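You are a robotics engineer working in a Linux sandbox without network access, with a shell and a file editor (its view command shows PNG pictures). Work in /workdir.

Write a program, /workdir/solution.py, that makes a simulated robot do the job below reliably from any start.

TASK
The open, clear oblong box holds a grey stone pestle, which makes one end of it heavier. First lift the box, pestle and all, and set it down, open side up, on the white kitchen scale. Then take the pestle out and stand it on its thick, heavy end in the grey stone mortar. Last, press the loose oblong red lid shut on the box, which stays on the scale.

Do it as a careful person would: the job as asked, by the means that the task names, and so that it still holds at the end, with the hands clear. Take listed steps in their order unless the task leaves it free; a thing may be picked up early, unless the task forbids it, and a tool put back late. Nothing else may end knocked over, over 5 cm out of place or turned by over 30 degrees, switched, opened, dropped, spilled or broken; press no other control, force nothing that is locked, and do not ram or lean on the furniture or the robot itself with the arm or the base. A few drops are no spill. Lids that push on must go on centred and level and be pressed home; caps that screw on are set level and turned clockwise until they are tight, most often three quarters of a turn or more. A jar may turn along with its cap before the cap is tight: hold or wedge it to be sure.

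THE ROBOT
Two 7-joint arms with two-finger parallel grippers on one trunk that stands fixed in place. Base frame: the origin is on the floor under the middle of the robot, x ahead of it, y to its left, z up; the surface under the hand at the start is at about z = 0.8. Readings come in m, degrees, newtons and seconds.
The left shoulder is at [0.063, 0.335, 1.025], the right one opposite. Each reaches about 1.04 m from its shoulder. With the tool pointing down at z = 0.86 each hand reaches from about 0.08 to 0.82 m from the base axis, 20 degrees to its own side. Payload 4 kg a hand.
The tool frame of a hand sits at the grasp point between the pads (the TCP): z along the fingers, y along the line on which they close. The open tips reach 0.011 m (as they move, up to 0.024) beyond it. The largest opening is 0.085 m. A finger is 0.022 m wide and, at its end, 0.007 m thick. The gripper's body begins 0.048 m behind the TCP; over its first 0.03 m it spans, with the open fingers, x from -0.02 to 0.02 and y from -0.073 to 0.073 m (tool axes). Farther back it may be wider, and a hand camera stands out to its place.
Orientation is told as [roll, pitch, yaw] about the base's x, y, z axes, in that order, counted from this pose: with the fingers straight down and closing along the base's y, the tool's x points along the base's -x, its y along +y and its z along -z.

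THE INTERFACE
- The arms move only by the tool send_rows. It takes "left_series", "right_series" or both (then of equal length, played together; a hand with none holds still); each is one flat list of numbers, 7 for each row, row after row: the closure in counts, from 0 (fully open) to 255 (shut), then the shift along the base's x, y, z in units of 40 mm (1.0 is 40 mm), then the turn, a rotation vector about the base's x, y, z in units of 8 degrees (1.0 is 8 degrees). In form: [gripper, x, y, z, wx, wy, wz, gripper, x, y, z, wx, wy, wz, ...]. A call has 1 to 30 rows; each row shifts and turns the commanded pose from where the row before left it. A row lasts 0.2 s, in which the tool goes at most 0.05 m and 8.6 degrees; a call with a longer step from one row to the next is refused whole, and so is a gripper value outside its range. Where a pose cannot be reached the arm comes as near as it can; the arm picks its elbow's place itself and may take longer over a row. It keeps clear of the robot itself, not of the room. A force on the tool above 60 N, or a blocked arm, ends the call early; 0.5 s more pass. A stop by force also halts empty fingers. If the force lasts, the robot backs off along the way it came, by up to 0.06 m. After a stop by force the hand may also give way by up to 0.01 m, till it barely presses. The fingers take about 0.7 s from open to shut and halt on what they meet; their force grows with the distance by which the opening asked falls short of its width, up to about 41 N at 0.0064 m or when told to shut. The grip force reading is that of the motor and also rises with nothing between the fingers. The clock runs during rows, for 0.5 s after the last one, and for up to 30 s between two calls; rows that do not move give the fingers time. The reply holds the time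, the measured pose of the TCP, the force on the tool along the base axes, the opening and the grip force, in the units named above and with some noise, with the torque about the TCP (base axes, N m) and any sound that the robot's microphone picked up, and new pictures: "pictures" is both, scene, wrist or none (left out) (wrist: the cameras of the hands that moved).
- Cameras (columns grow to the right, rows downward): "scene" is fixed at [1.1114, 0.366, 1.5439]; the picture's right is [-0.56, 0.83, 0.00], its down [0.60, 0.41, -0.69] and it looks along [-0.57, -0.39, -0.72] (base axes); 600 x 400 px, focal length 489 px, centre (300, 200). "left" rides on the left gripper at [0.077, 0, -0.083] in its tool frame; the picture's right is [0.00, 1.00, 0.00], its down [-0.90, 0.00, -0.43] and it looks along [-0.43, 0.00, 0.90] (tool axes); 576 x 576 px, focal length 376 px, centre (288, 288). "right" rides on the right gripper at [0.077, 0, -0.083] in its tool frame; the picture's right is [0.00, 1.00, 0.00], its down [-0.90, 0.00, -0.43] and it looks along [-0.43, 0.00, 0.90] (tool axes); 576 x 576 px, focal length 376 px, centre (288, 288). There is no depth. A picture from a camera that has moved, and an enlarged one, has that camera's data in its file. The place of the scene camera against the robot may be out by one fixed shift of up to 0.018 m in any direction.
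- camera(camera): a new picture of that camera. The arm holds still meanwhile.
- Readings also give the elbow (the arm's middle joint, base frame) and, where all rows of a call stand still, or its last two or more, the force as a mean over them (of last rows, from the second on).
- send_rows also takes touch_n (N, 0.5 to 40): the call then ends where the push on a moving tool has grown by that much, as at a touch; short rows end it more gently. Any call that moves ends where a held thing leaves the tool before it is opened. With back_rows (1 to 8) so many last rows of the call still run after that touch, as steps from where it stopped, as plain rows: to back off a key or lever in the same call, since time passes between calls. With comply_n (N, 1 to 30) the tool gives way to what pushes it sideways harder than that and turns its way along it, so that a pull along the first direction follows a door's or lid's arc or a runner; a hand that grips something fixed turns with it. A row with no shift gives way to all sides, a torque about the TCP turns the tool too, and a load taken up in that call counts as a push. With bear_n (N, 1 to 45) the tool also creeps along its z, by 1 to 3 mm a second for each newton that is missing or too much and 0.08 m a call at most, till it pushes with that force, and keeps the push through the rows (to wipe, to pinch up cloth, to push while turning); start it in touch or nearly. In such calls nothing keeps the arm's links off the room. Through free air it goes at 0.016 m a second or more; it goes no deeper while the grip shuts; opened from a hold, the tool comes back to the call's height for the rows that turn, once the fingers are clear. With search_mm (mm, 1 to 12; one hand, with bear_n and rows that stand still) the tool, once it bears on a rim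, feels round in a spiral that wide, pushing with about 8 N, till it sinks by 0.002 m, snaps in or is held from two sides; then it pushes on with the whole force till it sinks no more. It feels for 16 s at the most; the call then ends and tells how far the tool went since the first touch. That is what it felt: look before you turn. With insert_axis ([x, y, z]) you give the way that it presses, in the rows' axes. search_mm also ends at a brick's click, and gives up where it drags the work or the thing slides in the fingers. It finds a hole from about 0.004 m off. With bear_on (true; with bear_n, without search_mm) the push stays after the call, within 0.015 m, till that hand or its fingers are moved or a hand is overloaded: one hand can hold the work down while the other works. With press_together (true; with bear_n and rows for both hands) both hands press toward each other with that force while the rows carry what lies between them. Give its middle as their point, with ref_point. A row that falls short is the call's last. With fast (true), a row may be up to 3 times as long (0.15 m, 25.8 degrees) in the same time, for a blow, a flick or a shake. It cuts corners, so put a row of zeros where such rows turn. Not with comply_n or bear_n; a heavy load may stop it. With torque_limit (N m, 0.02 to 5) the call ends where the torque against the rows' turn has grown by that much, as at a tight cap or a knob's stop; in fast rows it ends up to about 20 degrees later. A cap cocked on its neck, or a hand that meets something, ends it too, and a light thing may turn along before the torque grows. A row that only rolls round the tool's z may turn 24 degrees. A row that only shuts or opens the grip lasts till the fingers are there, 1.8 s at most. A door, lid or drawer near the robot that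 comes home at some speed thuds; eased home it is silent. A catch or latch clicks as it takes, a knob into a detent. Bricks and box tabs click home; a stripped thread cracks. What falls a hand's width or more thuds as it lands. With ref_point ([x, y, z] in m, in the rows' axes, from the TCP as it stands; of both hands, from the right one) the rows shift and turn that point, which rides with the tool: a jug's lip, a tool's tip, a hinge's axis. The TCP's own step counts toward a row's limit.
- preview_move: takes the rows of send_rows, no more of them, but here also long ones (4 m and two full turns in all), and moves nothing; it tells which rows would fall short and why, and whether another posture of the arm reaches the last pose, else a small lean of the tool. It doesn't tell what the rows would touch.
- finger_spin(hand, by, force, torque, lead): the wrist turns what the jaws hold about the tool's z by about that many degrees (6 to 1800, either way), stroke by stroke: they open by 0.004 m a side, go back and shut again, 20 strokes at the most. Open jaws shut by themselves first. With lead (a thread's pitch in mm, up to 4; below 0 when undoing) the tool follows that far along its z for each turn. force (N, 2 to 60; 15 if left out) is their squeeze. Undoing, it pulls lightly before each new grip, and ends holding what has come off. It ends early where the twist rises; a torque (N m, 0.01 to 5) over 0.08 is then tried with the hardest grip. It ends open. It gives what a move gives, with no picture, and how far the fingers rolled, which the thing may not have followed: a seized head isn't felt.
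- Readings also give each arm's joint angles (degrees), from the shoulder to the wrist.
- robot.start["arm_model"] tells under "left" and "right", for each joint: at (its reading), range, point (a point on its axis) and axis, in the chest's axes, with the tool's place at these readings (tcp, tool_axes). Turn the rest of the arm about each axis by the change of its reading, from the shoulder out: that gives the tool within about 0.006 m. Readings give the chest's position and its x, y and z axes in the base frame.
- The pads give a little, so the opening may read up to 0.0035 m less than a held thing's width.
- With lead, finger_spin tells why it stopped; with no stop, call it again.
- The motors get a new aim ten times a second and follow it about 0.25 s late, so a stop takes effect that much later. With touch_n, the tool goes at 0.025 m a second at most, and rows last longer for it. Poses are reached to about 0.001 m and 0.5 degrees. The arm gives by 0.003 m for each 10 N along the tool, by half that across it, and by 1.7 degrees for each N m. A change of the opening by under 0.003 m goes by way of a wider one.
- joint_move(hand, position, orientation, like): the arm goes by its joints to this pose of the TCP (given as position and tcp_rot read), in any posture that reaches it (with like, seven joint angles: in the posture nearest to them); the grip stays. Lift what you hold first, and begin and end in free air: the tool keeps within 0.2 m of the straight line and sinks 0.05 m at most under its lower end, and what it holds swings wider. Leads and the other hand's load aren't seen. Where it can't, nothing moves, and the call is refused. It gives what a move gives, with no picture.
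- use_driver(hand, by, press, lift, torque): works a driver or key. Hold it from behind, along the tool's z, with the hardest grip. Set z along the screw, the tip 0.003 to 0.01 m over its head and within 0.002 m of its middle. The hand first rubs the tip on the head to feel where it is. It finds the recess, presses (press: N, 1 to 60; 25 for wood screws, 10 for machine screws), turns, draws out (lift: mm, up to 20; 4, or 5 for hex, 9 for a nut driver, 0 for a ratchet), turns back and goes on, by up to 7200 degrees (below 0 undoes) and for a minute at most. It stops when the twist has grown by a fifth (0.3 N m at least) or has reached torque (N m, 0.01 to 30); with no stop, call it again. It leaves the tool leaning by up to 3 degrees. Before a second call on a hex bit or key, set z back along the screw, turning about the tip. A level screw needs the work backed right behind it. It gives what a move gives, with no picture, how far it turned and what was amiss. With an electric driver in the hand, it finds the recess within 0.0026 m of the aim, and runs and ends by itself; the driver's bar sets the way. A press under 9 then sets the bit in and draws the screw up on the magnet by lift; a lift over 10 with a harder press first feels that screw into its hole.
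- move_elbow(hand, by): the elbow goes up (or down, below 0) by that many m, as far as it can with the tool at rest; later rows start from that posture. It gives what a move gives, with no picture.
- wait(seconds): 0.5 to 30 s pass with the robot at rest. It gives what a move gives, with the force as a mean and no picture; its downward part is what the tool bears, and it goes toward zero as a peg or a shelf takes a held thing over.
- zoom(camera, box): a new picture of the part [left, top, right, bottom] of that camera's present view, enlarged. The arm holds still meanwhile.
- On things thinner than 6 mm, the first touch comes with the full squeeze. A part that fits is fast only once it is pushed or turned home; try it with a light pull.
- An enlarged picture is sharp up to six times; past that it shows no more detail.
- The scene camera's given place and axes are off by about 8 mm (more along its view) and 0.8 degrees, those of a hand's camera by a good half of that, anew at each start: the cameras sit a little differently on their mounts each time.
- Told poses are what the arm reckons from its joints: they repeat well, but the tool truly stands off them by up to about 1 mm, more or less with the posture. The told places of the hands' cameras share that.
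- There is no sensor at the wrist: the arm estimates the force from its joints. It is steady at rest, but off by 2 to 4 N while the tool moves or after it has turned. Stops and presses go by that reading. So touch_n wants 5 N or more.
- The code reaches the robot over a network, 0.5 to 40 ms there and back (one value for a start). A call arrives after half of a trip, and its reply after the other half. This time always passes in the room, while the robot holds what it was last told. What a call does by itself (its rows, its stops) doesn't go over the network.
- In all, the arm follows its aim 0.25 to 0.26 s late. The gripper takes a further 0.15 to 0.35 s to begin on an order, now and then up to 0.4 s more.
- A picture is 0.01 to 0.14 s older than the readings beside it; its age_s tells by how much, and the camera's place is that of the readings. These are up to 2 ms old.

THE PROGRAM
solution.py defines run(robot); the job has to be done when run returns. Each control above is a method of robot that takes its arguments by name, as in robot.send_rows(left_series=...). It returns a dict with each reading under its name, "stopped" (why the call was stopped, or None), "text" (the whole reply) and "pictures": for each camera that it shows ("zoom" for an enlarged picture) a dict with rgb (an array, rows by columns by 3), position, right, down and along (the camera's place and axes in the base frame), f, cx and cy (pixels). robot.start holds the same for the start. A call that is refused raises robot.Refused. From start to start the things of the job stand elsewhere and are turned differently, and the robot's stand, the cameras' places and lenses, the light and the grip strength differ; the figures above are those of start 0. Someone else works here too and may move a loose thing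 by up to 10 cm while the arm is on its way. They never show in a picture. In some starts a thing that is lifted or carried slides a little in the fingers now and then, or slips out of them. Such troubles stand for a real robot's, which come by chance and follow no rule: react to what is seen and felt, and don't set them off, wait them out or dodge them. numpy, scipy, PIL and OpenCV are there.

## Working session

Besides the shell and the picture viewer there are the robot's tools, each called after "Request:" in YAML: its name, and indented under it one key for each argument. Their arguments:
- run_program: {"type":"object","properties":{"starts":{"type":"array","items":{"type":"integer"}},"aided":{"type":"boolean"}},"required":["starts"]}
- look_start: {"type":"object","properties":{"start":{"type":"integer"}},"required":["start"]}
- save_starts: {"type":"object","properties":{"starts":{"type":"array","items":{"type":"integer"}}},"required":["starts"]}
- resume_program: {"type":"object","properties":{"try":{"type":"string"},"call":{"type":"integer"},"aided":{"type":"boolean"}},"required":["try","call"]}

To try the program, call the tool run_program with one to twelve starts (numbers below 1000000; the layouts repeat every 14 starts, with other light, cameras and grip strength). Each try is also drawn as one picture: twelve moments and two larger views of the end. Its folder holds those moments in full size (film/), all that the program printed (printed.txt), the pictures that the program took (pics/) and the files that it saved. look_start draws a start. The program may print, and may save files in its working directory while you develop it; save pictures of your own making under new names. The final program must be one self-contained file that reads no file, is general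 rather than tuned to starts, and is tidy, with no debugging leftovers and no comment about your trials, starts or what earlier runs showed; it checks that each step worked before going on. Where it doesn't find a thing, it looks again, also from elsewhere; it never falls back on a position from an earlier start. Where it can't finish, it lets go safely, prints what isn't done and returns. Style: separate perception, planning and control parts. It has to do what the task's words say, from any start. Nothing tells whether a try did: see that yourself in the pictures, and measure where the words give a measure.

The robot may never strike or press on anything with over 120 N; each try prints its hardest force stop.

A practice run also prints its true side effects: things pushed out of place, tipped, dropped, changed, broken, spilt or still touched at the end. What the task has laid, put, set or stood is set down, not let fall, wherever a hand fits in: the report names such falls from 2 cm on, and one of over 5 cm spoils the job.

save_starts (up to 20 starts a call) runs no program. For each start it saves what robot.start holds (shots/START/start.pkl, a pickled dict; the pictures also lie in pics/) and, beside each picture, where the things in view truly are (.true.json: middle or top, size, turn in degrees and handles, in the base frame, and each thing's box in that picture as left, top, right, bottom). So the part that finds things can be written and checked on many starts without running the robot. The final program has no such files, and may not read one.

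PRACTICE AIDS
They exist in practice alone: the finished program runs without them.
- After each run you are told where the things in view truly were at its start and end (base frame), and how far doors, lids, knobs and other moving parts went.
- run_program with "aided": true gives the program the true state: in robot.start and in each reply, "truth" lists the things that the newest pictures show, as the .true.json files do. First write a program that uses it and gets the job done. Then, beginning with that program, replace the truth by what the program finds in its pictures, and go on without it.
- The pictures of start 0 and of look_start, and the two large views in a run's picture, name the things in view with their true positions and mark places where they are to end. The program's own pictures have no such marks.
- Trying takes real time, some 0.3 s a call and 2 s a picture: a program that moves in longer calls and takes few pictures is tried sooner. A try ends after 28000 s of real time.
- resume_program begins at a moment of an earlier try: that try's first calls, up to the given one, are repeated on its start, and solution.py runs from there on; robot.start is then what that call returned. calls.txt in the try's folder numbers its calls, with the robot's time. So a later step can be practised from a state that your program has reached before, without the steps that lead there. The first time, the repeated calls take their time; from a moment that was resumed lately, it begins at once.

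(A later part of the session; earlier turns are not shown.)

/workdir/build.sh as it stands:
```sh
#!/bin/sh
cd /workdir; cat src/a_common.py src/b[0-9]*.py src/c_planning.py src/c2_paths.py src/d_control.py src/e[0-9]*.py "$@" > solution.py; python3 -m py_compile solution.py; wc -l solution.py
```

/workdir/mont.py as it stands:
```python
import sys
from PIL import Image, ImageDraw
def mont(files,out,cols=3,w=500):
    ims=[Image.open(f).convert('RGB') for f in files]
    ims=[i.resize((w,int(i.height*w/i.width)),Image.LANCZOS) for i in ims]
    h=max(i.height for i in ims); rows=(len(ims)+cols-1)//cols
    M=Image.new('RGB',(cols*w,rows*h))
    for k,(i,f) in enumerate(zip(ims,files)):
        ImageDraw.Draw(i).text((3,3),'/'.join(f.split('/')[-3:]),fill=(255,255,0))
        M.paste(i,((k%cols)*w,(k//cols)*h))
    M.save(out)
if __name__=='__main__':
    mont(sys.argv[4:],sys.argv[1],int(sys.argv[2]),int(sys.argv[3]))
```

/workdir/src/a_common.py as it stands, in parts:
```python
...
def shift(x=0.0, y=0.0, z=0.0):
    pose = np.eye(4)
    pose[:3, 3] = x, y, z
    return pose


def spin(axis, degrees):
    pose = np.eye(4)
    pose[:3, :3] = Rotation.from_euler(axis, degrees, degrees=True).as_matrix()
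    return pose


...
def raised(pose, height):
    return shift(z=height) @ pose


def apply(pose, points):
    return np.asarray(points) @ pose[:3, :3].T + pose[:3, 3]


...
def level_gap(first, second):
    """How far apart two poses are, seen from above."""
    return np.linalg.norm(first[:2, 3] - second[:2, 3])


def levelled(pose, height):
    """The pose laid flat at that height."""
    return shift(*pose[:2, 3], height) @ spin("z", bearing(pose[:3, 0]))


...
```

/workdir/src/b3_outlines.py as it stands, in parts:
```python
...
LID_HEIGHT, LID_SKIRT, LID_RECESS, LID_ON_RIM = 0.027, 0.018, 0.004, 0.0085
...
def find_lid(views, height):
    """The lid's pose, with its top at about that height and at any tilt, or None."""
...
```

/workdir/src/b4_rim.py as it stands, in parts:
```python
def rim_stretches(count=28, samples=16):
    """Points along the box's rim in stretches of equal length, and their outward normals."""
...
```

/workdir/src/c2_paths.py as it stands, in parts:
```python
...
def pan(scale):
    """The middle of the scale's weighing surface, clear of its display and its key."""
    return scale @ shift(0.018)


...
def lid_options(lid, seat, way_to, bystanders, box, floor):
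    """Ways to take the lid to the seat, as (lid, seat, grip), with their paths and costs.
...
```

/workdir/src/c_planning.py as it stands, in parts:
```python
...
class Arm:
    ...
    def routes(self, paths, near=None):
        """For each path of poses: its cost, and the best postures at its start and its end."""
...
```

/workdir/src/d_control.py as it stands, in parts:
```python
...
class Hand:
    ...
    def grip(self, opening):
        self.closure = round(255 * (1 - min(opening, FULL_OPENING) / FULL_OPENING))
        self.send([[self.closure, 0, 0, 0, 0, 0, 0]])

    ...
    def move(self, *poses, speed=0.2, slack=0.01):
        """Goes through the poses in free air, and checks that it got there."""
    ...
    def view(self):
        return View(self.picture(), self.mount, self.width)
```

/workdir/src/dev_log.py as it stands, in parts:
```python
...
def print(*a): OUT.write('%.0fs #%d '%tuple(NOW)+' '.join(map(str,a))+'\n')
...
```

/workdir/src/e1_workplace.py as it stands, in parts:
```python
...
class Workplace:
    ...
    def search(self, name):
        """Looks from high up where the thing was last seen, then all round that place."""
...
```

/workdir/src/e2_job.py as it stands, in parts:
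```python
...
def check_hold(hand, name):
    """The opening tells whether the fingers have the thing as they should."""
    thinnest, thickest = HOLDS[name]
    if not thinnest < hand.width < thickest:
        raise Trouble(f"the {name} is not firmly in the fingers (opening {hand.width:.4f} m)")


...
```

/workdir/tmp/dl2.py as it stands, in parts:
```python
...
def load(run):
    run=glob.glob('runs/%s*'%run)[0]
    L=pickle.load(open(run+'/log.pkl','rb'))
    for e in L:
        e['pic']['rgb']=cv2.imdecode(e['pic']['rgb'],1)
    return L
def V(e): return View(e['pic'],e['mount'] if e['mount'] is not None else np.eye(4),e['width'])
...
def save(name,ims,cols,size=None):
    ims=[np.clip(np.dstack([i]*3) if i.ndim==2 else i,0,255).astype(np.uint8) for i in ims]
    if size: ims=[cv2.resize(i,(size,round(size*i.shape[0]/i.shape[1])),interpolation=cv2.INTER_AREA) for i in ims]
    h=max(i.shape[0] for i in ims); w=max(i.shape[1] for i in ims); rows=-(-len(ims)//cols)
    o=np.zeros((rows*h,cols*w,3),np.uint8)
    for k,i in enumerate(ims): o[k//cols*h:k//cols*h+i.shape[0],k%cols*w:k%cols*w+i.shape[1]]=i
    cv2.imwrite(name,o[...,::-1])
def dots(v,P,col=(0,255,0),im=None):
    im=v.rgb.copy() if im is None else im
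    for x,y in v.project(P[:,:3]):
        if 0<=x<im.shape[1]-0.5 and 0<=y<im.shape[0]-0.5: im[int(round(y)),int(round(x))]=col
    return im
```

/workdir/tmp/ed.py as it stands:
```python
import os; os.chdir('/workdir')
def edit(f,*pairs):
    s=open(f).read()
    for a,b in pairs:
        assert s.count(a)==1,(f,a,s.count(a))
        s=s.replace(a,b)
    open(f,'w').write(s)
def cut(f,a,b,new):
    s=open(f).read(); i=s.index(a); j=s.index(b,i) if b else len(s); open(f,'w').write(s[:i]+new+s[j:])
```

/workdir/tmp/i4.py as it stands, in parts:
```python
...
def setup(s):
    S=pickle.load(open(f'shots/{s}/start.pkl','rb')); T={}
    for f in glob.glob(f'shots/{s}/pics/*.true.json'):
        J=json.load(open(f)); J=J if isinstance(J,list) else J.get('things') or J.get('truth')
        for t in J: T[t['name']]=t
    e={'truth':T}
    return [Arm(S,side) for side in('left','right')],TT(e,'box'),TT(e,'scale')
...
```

```bash
cd /workdir && ls runs | tail -6 && sed -n '/def carry_lid/,/def nudge/p' src/e2_job.py && python3 mont.py tmp/e70.png 3 600 runs/070_start313/film/11* runs/070_start216/film/11* runs/070_start208/film/11*
```

```text
069_start313
070_start208
070_start211
070_start216
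070_start217
070_start313
    def carry_lid(self, lid, seat, onto_box):
        """Pinches the lid's raised rim and takes it to the seat, on the box or on the counter."""
        place = self.place
        if stands_level(lid, place.counter + LID_HEIGHT):
            lid = levelled(lid, place.counter + LID_HEIGHT)
        way_to = hooking_on if onto_box else laying_down
        options, paths, costs = lid_options(lid, seat, way_to, place.obstacles("mortar", "pestle"),
                                            place.obstacles("box"), place.floor)
        route = best_route(place.hands, paths, costs)
        place.check_camera(route.hand)
        hand = place.take_up(route)
        lid, seat, grip = options[route.index]
        see_seat, see_lid = paths[route.index][1:3]

        if onto_box:
            seat = self.sight_seat(hand, see_seat, seat)
        hand.grip(0.024)
        hand.move(see_lid)
        lid = follow_lid(hand.view(), lid)
        if lid is None:
            raise Trouble("the lid is not where it was")
        pick, lifted, over, *way = lid_path(lid, way_to(seat), grip, place.floor)[3:-1]
        hand.move(raised(pick, 0.014))
        hand.feel(raised(pick, -0.002), 6)
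        try:
            hand.grip(0)
            check_hold(hand, "lid")
            hand.move(lifted, over)
            check_hold(hand, "lid")
        except Trouble:
            put_back(hand, pick, lifted)
            raise
        self.things["lid"] = seat
        hand.feel(way, 10, speed=0.015)
        hand.grip(0.02)

    def sight_seat(self, hand, station, seat):
        """The lid's seat on the box, as the hand that is to carry the lid sees it."""
        views = []
        for step in (-0.015, 0.015):
            hand.move(station @ shift(y=step))
            views.append(hand.view())
        box = find_box(views, raised(seat, -LID_ON_RIM), 0.02, self.things["scale"])
        if box is None or level_gap(box, seat) > 0.01:
            raise Trouble("the box is not where it was")
        self.things["box"] = box
        return raised(like(box, seat), LID_ON_RIM)

    def nudge(self, lid):
```

View /workdir/tmp/e70.png

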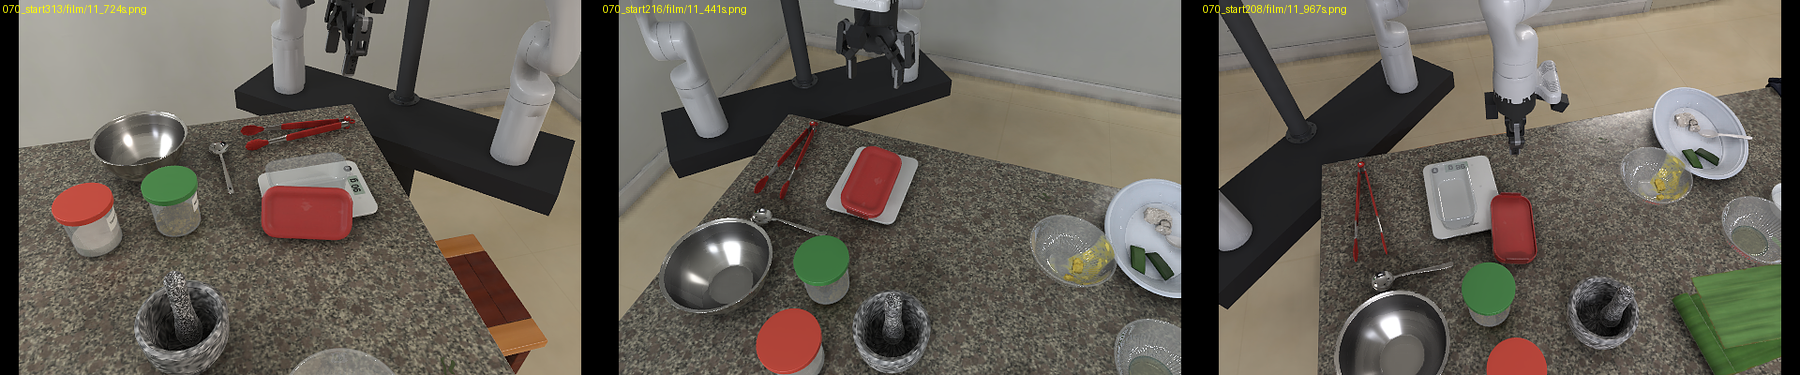

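```bash
cd /workdir && for s in 313 216 211 217 208; do echo == $s; grep -A14 "FAKE seat" runs/070_start$s/out.txt | grep -E "FAKE|stop|feel 10|shut|see lid|lag" | sed 's/np.float64//g; s/the force on the tool.*/force/' | cut -c1-150 | head -5; done; echo; echo normal; grep -h "feel 10" runs/057_*/out.txt runs/040_*/out.txt runs/039_*/out.txt | cut -c1-90 | head -16
```

```text
== 313
338s #181 FAKE seat ((-0.003), (0.049))
353s #188   shut 0.012
363s #190    stop send_rows row 30 (left hand): force
363s #190   feel 10 True [-1.1 -3.1  8.6] F [-0.5  0.5  0.9]
366s #191 STEP shut_box False
== 216
358s #195 FAKE seat ((-0.037), (-0.013))
371s #202   shut 0.0119
379s #204    stop send_rows row 20 (left hand): force
379s #204   feel 10 True [14.4  7.5 20.1] F [-1.  -2.2  0.5]
381s #205 STEP shut_box False
== 211
377s #207 FAKE seat ((0.038), (-0.003))
392s #214   shut 0.0121
403s #217   feel 10 False [ 1.  -1.   0.5] F [0.  0.  1.6]
404s #218 STEP shut_box False
416s #226 see lid [0.5247 0.0143 0.889 ] yaw 135.1 tilt 6.4  err [-0.3  2.3 -0.8] 0.1 true tilt 6  (0.3s)
== 217
323s #183 FAKE seat ((0.012), (0.035))
338s #190   shut 0.0119
348s #192   feel 10 False [ 0.5 -0.2  0.9] F [ 0.  -0.5  3.5]
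349s #193 STEP shut_box False
359s #201 see lid [ 0.6818 -0.0239  0.8333] yaw 69.3 tilt 15.4  err [6.8 1.1 2.5] -0.7 true tilt 9  (1.4s)
== 208
284s #158 FAKE seat ((-0.012), (-0.042))
298s #165   shut 0.012
308s #167    stop send_rows row 26 (left hand): the held thing left the tool; the commanded pose is now the measured 
308s #167   feel 10 True [6.5 7.2 7.6] F [-1.2 -0.3  0.8]
309s #168 STEP shut_box False

normal
283s #158   feel 10 True [-5.9 -2.   6.5] F [-1.9 -0.9 -1.7]
334s #172   feel 10 False [-0.3  0.2 -0.1] F [-0.2 -0.9  3.3]
282s #152   feel 10 False [-0.6  0.5  0.4] F [-0.7  0.2  3.9]
349s #194   feel 10 False [-0.5  0.3 -0.3] F [-2.6  0.9  2.9]
281s #158   feel 10 False [-0.1 -0.3 -0.3] F [ 1.2 -0.5  0. ]
267s #153   feel 10 False [-0.1 -0.4  0.5] F [-0.3  0.   1.5]
286s #163   feel 10 False [ 0.4 -0.5  0.7] F [-0.5  0.6  2.7]
238s #141   feel 10 True [-14.1   3.9  17.3] F [-1.3  2.2  0.7]
368s #206   feel 10 True [21.1  1.4 28.6] F [0.6 0.2 0.6]
243s #138   feel 10 True [4.4 1.  5.8] F [ 0.8  0.1 -0.4]
326s #175   feel 10 True [-2.7 -1.5  6.7] F [-0.9 -0.3 -1.1]
355s #203   feel 10 False [ 0.3 -0.2  0.4] F [-0.2 -0.9  1. ]
415s #216   feel 10 False [ 0.5 -0.6  0. ] F [0.7 1.2 0.9]
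370s #206   feel 10 True [-8.3  2.2  8.7] F [-0.3  0.5  0.8]
```

```bash
cd /workdir && for f in runs/03[19]_*/out.txt runs/040_*/out.txt runs/057_*/out.txt runs/070_*/out.txt; do grep -m1 -E "route .* [0-9]+/48 " $f | python3 -c "
import sys,re
for l in sys.stdin:
    m=re.search(r'route (\w+) (\d+)/48 cost ([\d.]+)',l); i=int(m[2]); s=int('$f'.split('start')[1].split('/')[0])
    print('L%d:%s lean %d head %d cost %s;'%(s%14,m[1][0],(0,-10,10,-20,20,-30)[i//8],(90,270)[i%8//4],m[3]),end=' ')"; done; echo; cat > tmp/i7.py <<'EOF'
exec(open('tmp/i4.py').read().split('def best')[0])
def one(s):
    arms,box,scale=setup(s); rng=np.random.default_rng(s)
    home=scale@shift(0.13,0.22)@spin('z',90); home[2,3]=0.827
    if level_gap(home,box)>0.25: home=scale@shift(0.13,-0.22)@spin('z',90); home[2,3]=0.827
    bhome=levelled(box,0.827); out=[]
    for k in range(10):
        lid=pan(scale)@shift(*rng.uniform(-0.04,0.04,2),0.075)@spin('z',rng.uniform(0,360))@spin('x' if k%3 else 'y',rng.choice([-1,1])*(8+4*k if k%3 else 8+k))
        r=[]
        for h in(home,bhome):
            o,p,c=lid_options(lid,h,laying_down,np.array([[9.,9,9]]),np.array([[9.,9,9]]),1.0)
            r.append(min(a.routes(p)[0].min() for a in arms))
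        r.append(min(a.routes(np.array(p)[:,2:5])[0].min() for a in arms))
        out.append(r)
    return s,np.array(out),home[:2,3]
with Pool(2) as p:
    for s,R,h in p.map(one,range(14)):
        f=lambda c:''.join('x' if not np.isfinite(v) else str(min(9,int(v))) for v in c)
        print('%2d'%s,h,f(R[:,0]),'| box home',f(R[:,1]),'| pick only',f(R[:,2]))
EOF
time python3 tmp/i7.py
```

```text
L8:l lean -10 head 270 cost 1.65; L9:l lean -20 head 270 cost 2.59; L10:l lean -10 head 270 cost 2.59; L11:l lean 0 head 270 cost 1.09; L12:l lean -10 head 270 cost 2.62; L13:l lean 0 head 90 cost 1.05; L0:l lean -10 head 270 cost 2.45; L1:l lean -20 head 270 cost 3.28; L2:l lean -10 head 270 cost 2.09; L3:l lean -10 head 270 cost 1.65; L4:l lean -30 head 270 cost 4.37; L5:l lean -10 head 270 cost 2.30; L6:l lean -20 head 270 cost 3.32; L7:l lean -20 head 270 cost 2.57; L6:l lean -20 head 270 cost 3.31; L6:l lean -20 head 270 cost 3.07; L1:l lean -20 head 270 cost 3.30; L7:l lean -20 head 270 cost 2.55; L12:l lean -10 head 270 cost 3.07; L1:l lean -10 head 270 cost 4.95; L6:l lean -10 head 270 cost 4.73; L7:l lean -20 head 270 cost 2.58; L5:l lean -10 head 270 cost 3.22; 
 0 [0.7568 0.0924] 0000000002 | box home 0000000002 | pick only 0000000000
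 1 [0.7918 0.0564] 0000000100 | box home 0000001100 | pick only 0000000000
 2 [0.7568 0.0924] 0000000000 | box home 0000000000 | pick only 0000000000
 3 [0.7918 0.1274] 0000000000 | box home 0000000000 | pick only 0000000000
 4 [0.8278 0.0214] x000x00xx0 | box home x000000310 | pick only 0000000000
 5 [0.7568 0.0924] 0000000000 | box home 0000000000 | pick only 0000000000
 6 [0.7918 0.0564] 0000000000 | box home 0000000000 | pick only 0000000000
 7 [0.8278 0.0924] 0010000x00 | box home 0000000000 | pick only 0000000000
 8 [0.7918 0.1274] 0000000000 | box home 0000000000 | pick only 0000000000
 9 [0.7918 0.0564] 00000000x0 | box home 00000000x0 | pick only 0000000000
10 [0.7568 0.0924] 0000000000 | box home 0000000000 | pick only 0000000000
11 [0.57 0.6 ] 0000000000 | box home 0000000000 | pick only 0000000000
12 [0.7568 0.0924] 0000000000 | box home 0000000000 | pick only 0000000000
13 [0.52 0.65] 0000000000 | box home 0000000000 | pick only 0000000000
real	3m3.966s
user	5m10.537s
sys	0m0.335s
```

```bash
cd /workdir && grep -E "see lid|out of reach|nudge" runs/070_start216/out.txt | sed -n 2,9p | cut -c1-130; grep -E "see lid|out of reach|see box" runs/070_start313/out.txt | tail -5 | cut -c1-130; cat > tmp/i8.py <<'EOF'
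exec(open('tmp/i4.py').read().split('def best')[0])
L=load('070_start216'); views=[V(e) for e in L[-2:]]
lid=find_lid(views,0.89); print(lid.round(3))
arms,box,scale=setup(6)
home=shift(0.792,0.057,0.827)@spin('z',45); far=np.array([[9.,9,9]])
f=lambda c:''.join('x' if not np.isfinite(v) else str(min(9,int(v))) for v in c)
for h in(home,levelled(box,0.827)):
    o,p,c=lid_options(lid,h,laying_down,far,far,1.0); p=np.array(p)
    for a in arms:
        print([f(a.routes(p[:,i:j])[0]) for i,j in((0,99),(0,2),(2,5))])
EOF
python3 tmp/i8.py
```

```text
393s #213 see lid [ 0.6101 -0.0356  0.8929] yaw 134.2 tilt 15.9  err [ 5.1 -0.6 -0.9] 0.2 true tilt 16  (0.6s)
409s #220 STEP nudge None
417s #228 see lid [ 0.6074 -0.0219  0.8928] yaw 129.6 tilt 16.4  err [ 4.4  1.1 -2. ] -0.4 true tilt 16  (0.4s)
432s #235 STEP nudge None
441s #243 see lid [ 0.6009 -0.0344  0.8936] yaw 134.1 tilt 13.0  err [ 3.9 -1.4 -1.2] 0.1 true tilt 14  (0.3s)
441s #243 shut_box: it is out of reach
441s #243 see lid [ 0.6009 -0.0344  0.8936] yaw 134.1 tilt 13.0  err [ 3.9 -1.4 -1.2] 0.1 true tilt 14  (0.2s)
441s #243 shut_box: it is out of reach
705s #416 see box [0.519  0.0163 0.8786] yaw 135.1 tilt 0.0  err [-0.   1.3  0.1] 0.1 true tilt 0  (3.9s)
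705s #416 shut_box: it is out of reach
717s #422 see lid [0.6029 0.0648 0.8499] yaw 118.4 tilt 56.7  err [ 6.9  4.8 -3.9] 0.4 true tilt 56  (0.5s)
724s #428 see box [0.5194 0.0161 0.8786] yaw 135.1 tilt 0.0  err [0.4 1.1 0.1] 0.1 true tilt 0  (3.9s)
724s #428 shut_box: it is out of reach
[[-0.686 -0.69   0.231  0.601]
 [ 0.709 -0.705  0.001 -0.034]
 [ 0.162  0.165  0.973  0.893]
 [ 0.     0.     0.     1.   ]]
['xxxxxxxxxxxxxxxxxxxxxxxxxxxxxxxxxxxxxxxxxxxxxxxx', 'xxxxxxxxxxxxxxxxxxxxxxxx0x0xx0x0xxxxxxxx0x0xx0x0', 'xxxxxxxxxxxxxxxxxxxxxxxxxxxxxxxxxxxxxxxxxxxxxxxx']
['xxxxxxxxxxxxxxxxxxxxxxxxxxxxxxxxxxxxxxxxxxxxxxxx', 'xxxxxxxxxxxxxxxxxxxxxxxxxxxxxxxxxxxxxxxxxxxxxxxx', 'xxxxxxxx00xxxx00xxxxxxxx00xxxx00xx0000xx00xxxx00']
['xxxxxxxxxxxxxxxxxxxxxxxxxxxxxxxxxxxxxxxxxxxxxxxx', 'x0x00x0xx0x00x0x0x0xx0x0x0x00x0x0x0xx0x0x0x00x0x', 'xxxxxxxxxxxxxxxxxxxxxxxxxxxxxxxxxxxxxxxxxxxxxxxx']
['xxxxxxxxxxxxxxxxxxxxxxxxxxxxxxxxxxxxxxxxxxxxxxxx', 'xxxxxxxxxxxxxxxxxxxxxxxxxxxxxxxxxxxxxxxxxxxxxxxx', 'xxxxxxxx00xxxx00xxxxxxxx00xxxx00xx0000xx00xxxx00']
```

```bash
cd /workdir && python3 - <<'EOF'
import sys; sys.path.insert(0,'tmp')
from ed import edit, cut
edit('src/e2_job.py',('''            hand.move(lifted, over)
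            check_hold(hand, "lid")
''','''            hand.move(lifted, over)
            check_hold(hand, "lid")
            onto_box and PEEK(self, hand, seat, grip, over)
'''))
EOF
cat > src/dev_t.py <<'EOF'

def PEEK(job, hand, seat, grip, over):
    if PEEK.done: return
    PEEK.done = True
    away = -np.sign(grip[1, 0])
    for along, across in [(-0.04, 0.02), (-0.04, 0), (-0.04, -0.02), (0, -0.02), (0, 0.02), (0, 0.06), (-0.04, 0.06), (-0.08, 0.06), (-0.08, 0.02), (-0.08, -0.02), (-0.06, 0.02), (-0.04, 0.04)]:
        hand.move(seat @ shift(along, away * across, 0.042) @ grip, speed=0.1)
        hand.view()
        LOG[-1].update(tag="peek", along=along, across=across, away=away, seat=seat, grip=grip, scale=job.things["scale"])
    hand.move(over, speed=0.1)
    check_hold(hand, "lid")
PEEK.done = False
EOF
./build.sh src/dev_log.py src/dev_t.py
```

```text
1735 solution.py
```

Request:
run_program:
  starts: [214,207,204,216]
  aided: true

```text
start 214: the program ran to its end; ended at 374 s after 235 calls; force stops 0; side effects: none; picture: runs/071_start214/film.png
truly, at the start (base frame, m): food box middle [0.717, 0.154, 0.83], turned -139.0 degrees; kitchen scale pan top [0.593, -0.055, 0.818], turned -135.0 degrees; pestle middle [0.717, 0.153, 0.843], turned -130.0 degrees; mortar top [0.994, -0.109, 0.824], turned 133.0 degrees; tongs middle [0.417, -0.184, 0.815], turned -43.0 degrees; kitchen scale tare button middle [0.48, -0.021, 0.819], slid to -0.0 (shut 0.0, open 0.002); kitchen scale middle [0.58, -0.042, 0.809], turned -135.0 degrees; soup spoon middle [0.605, -0.265, 0.809], turned -131.0 degrees; bean tub lid middle [0.781, -0.237, 0.897], turned -135.0 degrees; bean tub middle [0.781, -0.237, 0.85], turned -135.0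 degrees; steel mixing bowl middle [0.693, -0.41, 0.845], turned -135.0 degrees
truly, at the end (base frame, m): food box middle [0.597, -0.039, 0.848], turned 110.0 degrees; kitchen scale pan top [0.593, -0.055, 0.818], turned -135.0 degrees; pestle middle [0.595, -0.038, 0.861], turned 119.0 degrees; mortar top [0.994, -0.109, 0.824], turned 133.0 degrees; kitchen scale middle [0.58, -0.042, 0.809], turned -135.0 degrees; bean tub lid middle [0.781, -0.237, 0.897], turned -135.0 degrees; kitchen scale tare button middle [0.48, -0.021, 0.819], slid to -0.0 (shut 0.0, open 0.002); bean tub middle [0.781, -0.237, 0.85], turned -135.0 degrees; soup spoon middle [0.605, -0.265, 0.809], turned -131.0 degrees; lid middle [0.827, 0.021, 0.818], turned -135.0 degrees; tongs middle [0.417, -0.184, 0.815], turned -43.0 degrees; steel mixing bowl middle [0.693, -0.41, 0.845], turned -135.0 degrees; starch tub lid middle [0.898, -0.332, 0.897], turned -135.0 degrees; starch tub middle [0.898, -0.332, 0.85], turned -135.0 degrees; mortar middle [0.994, -0.109, 0.845], turned 133.0 degrees
truly, parts that move: kitchen scale tare button slides from 0 (shut) to 2 (open) mm: -0 at the start, -0 to -0 on the way, -0 at the end
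374s #235 Not done: standing the pestle in the mortar; pressing the lid shut on the box; seeing that the pestle still stands

start 207: the program ran to its end; ended at 377 s after 236 calls; force stops 0; side effects: none; picture: runs/071_start207/film.png
truly, at the start (base frame, m): food box middle [0.398, 0.616, 0.83], turned -94.0 degrees; kitchen scale pan top [0.458, 0.38, 0.818], turned -90.0 degrees; pestle middle [0.399, 0.615, 0.843], turned -85.0 degrees; tongs middle [0.426, 0.165, 0.815], turned 2.0 degrees; kitchen scale middle [0.44, 0.38, 0.809], turned -90.0 degrees; lid middle [0.57, 0.6, 0.818], turned -90.0 degrees; kitchen scale tare button middle [0.354, 0.325, 0.819], slid to -0.0 (shut 0.0, open 0.002); bean tub lid middle [0.72, 0.385, 0.897], turned -90.0 degrees; bean tub middle [0.72, 0.385, 0.85], turned -90.0 degrees; soup spoon middle [0.615, 0.24, 0.809], turned -86.0 degrees; glass paste bowl middle [0.521, 0.834, 0.832], turned -90.0 degrees
truly, at the end (base frame, m): food box middle [0.465, 0.378, 0.848], turned 90.0 degrees; pestle middle [0.83, 0.591, 0.899], turned 22.0 degrees; bean tub lid middle [0.72, 0.385, 0.897], turned -90.0 degrees; mortar middle [0.838, 0.596, 0.845], turned 176.0 degrees; bean tub middle [0.72, 0.385, 0.85], turned -90.0 degrees; starch tub lid middle [0.87, 0.4, 0.897], turned -90.0 degrees; starch tub middle [0.87, 0.4, 0.85], turned -90.0 degrees; lid middle [0.465, 0.378, 0.879], turned -89.0 degrees; glass paste bowl middle [0.521, 0.834, 0.832], turned -90.0 degrees; kitchen scale middle [0.44, 0.38, 0.809], turned -90.0 degrees; bean paste lump middle [0.556, 0.845, 0.812]; bean paste lump middle [0.522, 0.862, 0.811]; steel mixing bowl middle [0.78, 0.2, 0.845], turned -90.0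 degrees; soup spoon middle [0.615, 0.24, 0.809], turned -86.0 degrees
truly, parts that move: kitchen scale tare button slides from 0 (shut) to 2 (open) mm: -0 at the start, -0 to -0 on the way, -0 at the end
377s #236 The job is done.

start 204: the program ran to its end; ended at 366 s after 223 calls; force stops 0; side effects: none; picture: runs/071_start204/film.png
truly, at the start (base frame, m): food box middle [0.682, 0.261, 0.83], turned -139.0 degrees; kitchen scale pan top [0.557, 0.051, 0.818], turned -135.0 degrees; pestle middle [0.682, 0.259, 0.843], turned -130.0 degrees; mortar top [0.993, -0.138, 0.824], turned 175.0 degrees; tongs middle [0.382, -0.078, 0.815], turned -43.0 degrees; soup spoon middle [0.569, -0.159, 0.809], turned -131.0 degrees; kitchen scale tare button middle [0.445, 0.086, 0.819], slid to -0.0 (shut 0.0, open 0.002); kitchen scale middle [0.544, 0.064, 0.809], turned -135.0 degrees; bean tub lid middle [0.746, -0.131, 0.897], turned -135.0 degrees; steel mixing bowl middle [0.658, -0.304, 0.845], turned -135.0 degrees; bean tub middle [0.746, -0.131, 0.85], turned -135.0 degrees; leaf shred middle [0.759, 0.425, 0.801]; leaf shred middle [0.765, 0.416, 0.801]
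truly, at the end (base frame, m): food box middle [0.558, 0.045, 0.848], turned 75.0 degrees; pestle middle [0.986, -0.134, 0.899], turned -27.0 degrees; mortar top [0.993, -0.138, 0.824], turned 175.0 degrees; bean tub lid middle [0.746, -0.131, 0.897], turned -135.0 degrees; starch tub lid middle [0.863, -0.226, 0.897], turned -135.0 degrees; bean tub middle [0.746, -0.131, 0.85], turned -135.0 degrees; starch tub middle [0.863, -0.226, 0.85], turned -135.0 degrees; mortar middle [0.993, -0.138, 0.845], turned 175.0 degrees; steel mixing bowl middle [0.658, -0.304, 0.845], turned -135.0 degrees; soup spoon middle [0.569, -0.159, 0.809], turned -131.0 degrees; lid middle [0.558, 0.045, 0.879], turned -105.0 degrees; kitchen scale middle [0.545, 0.064, 0.809], turned -135.0 degrees
truly, parts that move: kitchen scale tare button slides from 0 (shut) to 2 (open) mm: -0 at the start, -0 to -0 on the way, -0 at the end
366s #221 The job is done.

start 216: the program ran to its end; ended at 430 s after 272 calls; force stops 0; side effects: none; picture: runs/071_start216/film.png
truly, at the start (base frame, m): food box middle [0.682, 0.19, 0.83], turned -139.0 degrees; kitchen scale pan top [0.557, -0.02, 0.818], turned -135.0 degrees; pestle middle [0.682, 0.188, 0.843], turned -130.0 degrees; mortar top [0.912, -0.14, 0.824], turned 31.0 degrees; kitchen scale tare button middle [0.445, 0.015, 0.819], slid to -0.0 (shut 0.0, open 0.002); tongs middle [0.382, -0.149, 0.815], turned -43.0 degrees; kitchen scale middle [0.544, -0.007, 0.809], turned -135.0 degrees; soup spoon middle [0.569, -0.23, 0.809], turned -131.0 degrees
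truly, at the end (base frame, m): food box middle [0.563, -0.02, 0.848], turned 109.0 degrees; pestle middle [0.909, -0.136, 0.899], turned -38.0 degrees; mortar top [0.912, -0.14, 0.824], turned 31.0 degrees; bean tub lid middle [0.746, -0.201, 0.897], turned -135.0 degrees; bean tub middle [0.746, -0.201, 0.85], turned -135.0 degrees; mortar middle [0.912, -0.14, 0.845], turned 31.0 degrees; starch tub lid middle [0.863, -0.297, 0.897], turned -135.0 degrees; lid middle [0.563, -0.02, 0.879], turned -70.0 degrees; starch tub middle [0.863, -0.297, 0.85], turned -135.0 degrees; kitchen scale middle [0.545, -0.007, 0.809], turned -135.0 degrees; steel mixing bowl middle [0.658, -0.375, 0.845], turned -135.0 degrees; soup spoon middle [0.569, -0.23, 0.809], turned -131.0 degrees; kitchen scale tare button middle [0.445, 0.015, 0.819], slid to -0.0 (shut 0.0, open 0.002); glass paste bowl middle [0.923, 0.257, 0.832], turned -135.0 degrees
truly, parts that move: kitchen scale tare button slides from 0 (shut) to 2 (open) mm: -0 at the start, -0 to -0 on the way, -0 at the end
430s #272 The job is done.
```

```bash
cd /workdir && cat > tmp/i9.py <<'EOF'
exec(open('tmp/dl2.py').read())
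ims=[]
for r in ['071_start214','071_start207','071_start204','071_start216']:
    L=[e for e in load(r) if e.get('tag')=='peek']; print(r,len(L))
    for e in L[:2]:
        v=V(e); im=v.rgb.copy(); im[~v.clear]*=0.7
        ims.append(dots(v,apply(raised(e['seat'],-LID_ON_RIM),rim_stretches()[0][:,::8].reshape(-1,3)),im=im))
save('tmp/peek.png',ims,4,450)
EOF
python3 tmp/i9.py
```

```text
071_start214 0
071_start207 12
071_start204 12
071_start216 12
```

View /workdir/tmp/peek.png

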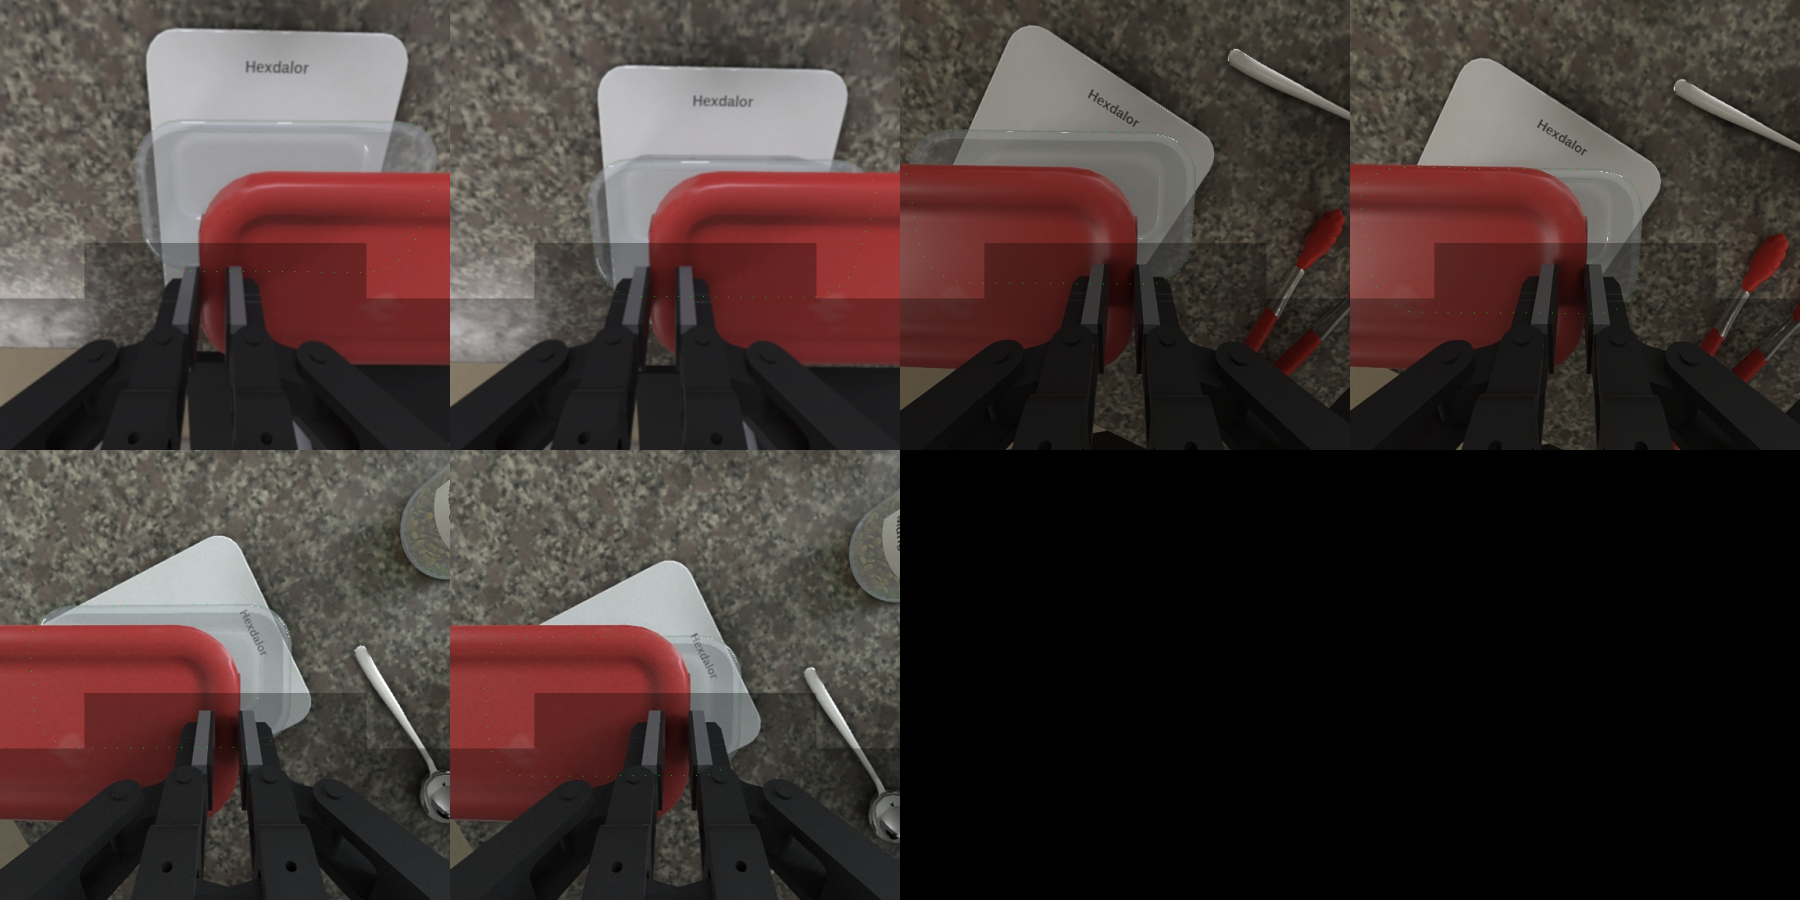

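```bash
cd /workdir; grep -vE "calibrate" runs/071_start214/out.txt | sed 's/ yaw.*tilt [-0-9.]*  err/ err/' | cut -c1-190 | sed -n 14,62p
```

```text
59s #46   route right 19/80 cost 0.66 (0.9s)
78s #52 see box [0.7183 0.1551 0.8604] err [ 1.3  1.1 -0.1] -0.3 true tilt 0  (3.1s)
78s #52 see pestle [0.7187 0.154  0.8414] err [ 1.7  1.  -1.6] -0.1 true tilt 18  (1.6s)
78s #52   route right 3/80 cost 0.11 (0.9s)
90s #58 see scale [ 0.5817 -0.0416  0.8177] err [ 1.5  0.7 -0.3] 0.0 true tilt None  (0.1s)
90s #58   route left 116/120 cost 4.33 (2.0s)
90s #58   route left 6/12 cost 2.38 (0.1s)
90s #58   route right 3/8 cost 0.54 (0.0s)
132s #77 recheck box [0.7181 0.1552 0.8604] err [ 1.1  1.2 -0.1] -0.1 true tilt 0
139s #80   feel 8 False [-0.8 -0.3 -0.7] F [1.  1.  0.4]
140s #81   shut 0.0073
143s #84   sag False true 0.0092 width 0.0073 side 1.0 toolx 1
150s #86   lag follow left [ 2. -0.  8.] [-0.  1.  0.] at [ 0.6313 -0.0334  0.8694] q [ 17.4  53.8 -23.1  58.3   8.5  59.8  41.1] want 
151s #87   feel 14 True [ 0.7 -0.8  7.6] F [0.8 1.2 2.4]
153s #88 STEP box_onto_scale False
153s #88   route left 5/80 cost 0.18 (0.7s)
162s #96 see box [ 0.5963 -0.0538  0.8784] err [ 0.3  1.2 -0.1] 0.2 true tilt 0  (3.8s)
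162s #96 see pestle [ 0.5954 -0.0539  0.8589] err [ 0.4  0.1 -2.1] 0.2 true tilt 18  (1.7s)
162s #96 STEP box_onto_scale True
162s #96   route right 52/80 cost 0.64 (0.6s)
162s #96   route left 5/8 cost 0.58 (0.0s)
178s #103 see mortar [ 0.996  -0.1079  0.8899] err [ 2.   1.1 -0.1] 0.0 true tilt 0  (0.2s)
178s #103   route right 3/80 cost 0.10 (0.8s)
187s #109 see pestle [ 0.5967 -0.0539  0.8596] err [ 1.7  0.1 -1.4] 0.4 true tilt 18  (1.7s)
187s #109   route right 0/1 cost 1.95 (0.5s)
200s #113    stop send_rows row 4 (right hand): the force on the tool changed by as much as was asked; the commanded 
200s #113   feel 8 True [  8.  -16.5  26. ] F [-0.7 -1.2  0. ]
201s #114 pestle_into_mortar: the fingers met something on their way to the pestle
201s #114   route right 53/80 cost 0.30 (0.7s)
211s #123 see mortar [ 0.9966 -0.1081  0.8899] err [ 2.6  0.9 -0.1] 0.0 true tilt 0  (0.2s)
211s #123   route right 4/80 cost 0.11 (0.9s)
220s #129 see pestle [ 0.5971 -0.0522  0.8597] err [ 2.1  0.8 -1.3] -0.1 true tilt 18  (1.9s)
220s #129   route right 0/1 cost 1.82 (0.5s)
231s #133    stop send_rows row 4 (right hand): the force on the tool changed by as much as was asked; the commanded 
231s #133   feel 8 True [  8.  -15.8  26.4] F [-1.2 -1.2 -2.1]
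232s #134 pestle_into_mortar: the fingers met something on their way to the pestle
232s #134   route right 53/80 cost 0.30 (0.7s)
242s #143 see mortar [ 0.9969 -0.1081  0.8899] err [ 2.9  0.9 -0.1] 0.0 true tilt 0  (0.1s)
242s #143   route right 4/80 cost 0.11 (0.6s)
250s #149 see pestle [ 0.5971 -0.0495  0.8594] err [ 2.1 -0.5 -1.6] -0.4 true tilt 18  (1.6s)
250s #149   route right 0/1 cost 1.88 (0.4s)
261s #153    stop send_rows row 4 (right hand): the force on the tool changed by as much as was asked; the commanded 
261s #153   feel 8 True [  8.6 -16.8  26.6] F [ 0.  -0.4  0.6]
263s #154 pestle_into_mortar: the fingers met something on their way to the pestle
263s #154   route right 53/80 cost 0.30 (0.6s)
274s #163 see mortar [ 0.9965 -0.108   0.8899] err [ 2.5  1.  -0.1] 0.0 true tilt 0  (0.1s)
274s #163   route right 4/80 cost 0.11 (0.6s)
281s #169 see pestle [ 0.5972 -0.0461  0.8597] err [ 2.2  0.9 -1.3] 0.3 true tilt 18  (0.9s)
281s #169   route right 0/1 cost 1.93 (0.2s)
```

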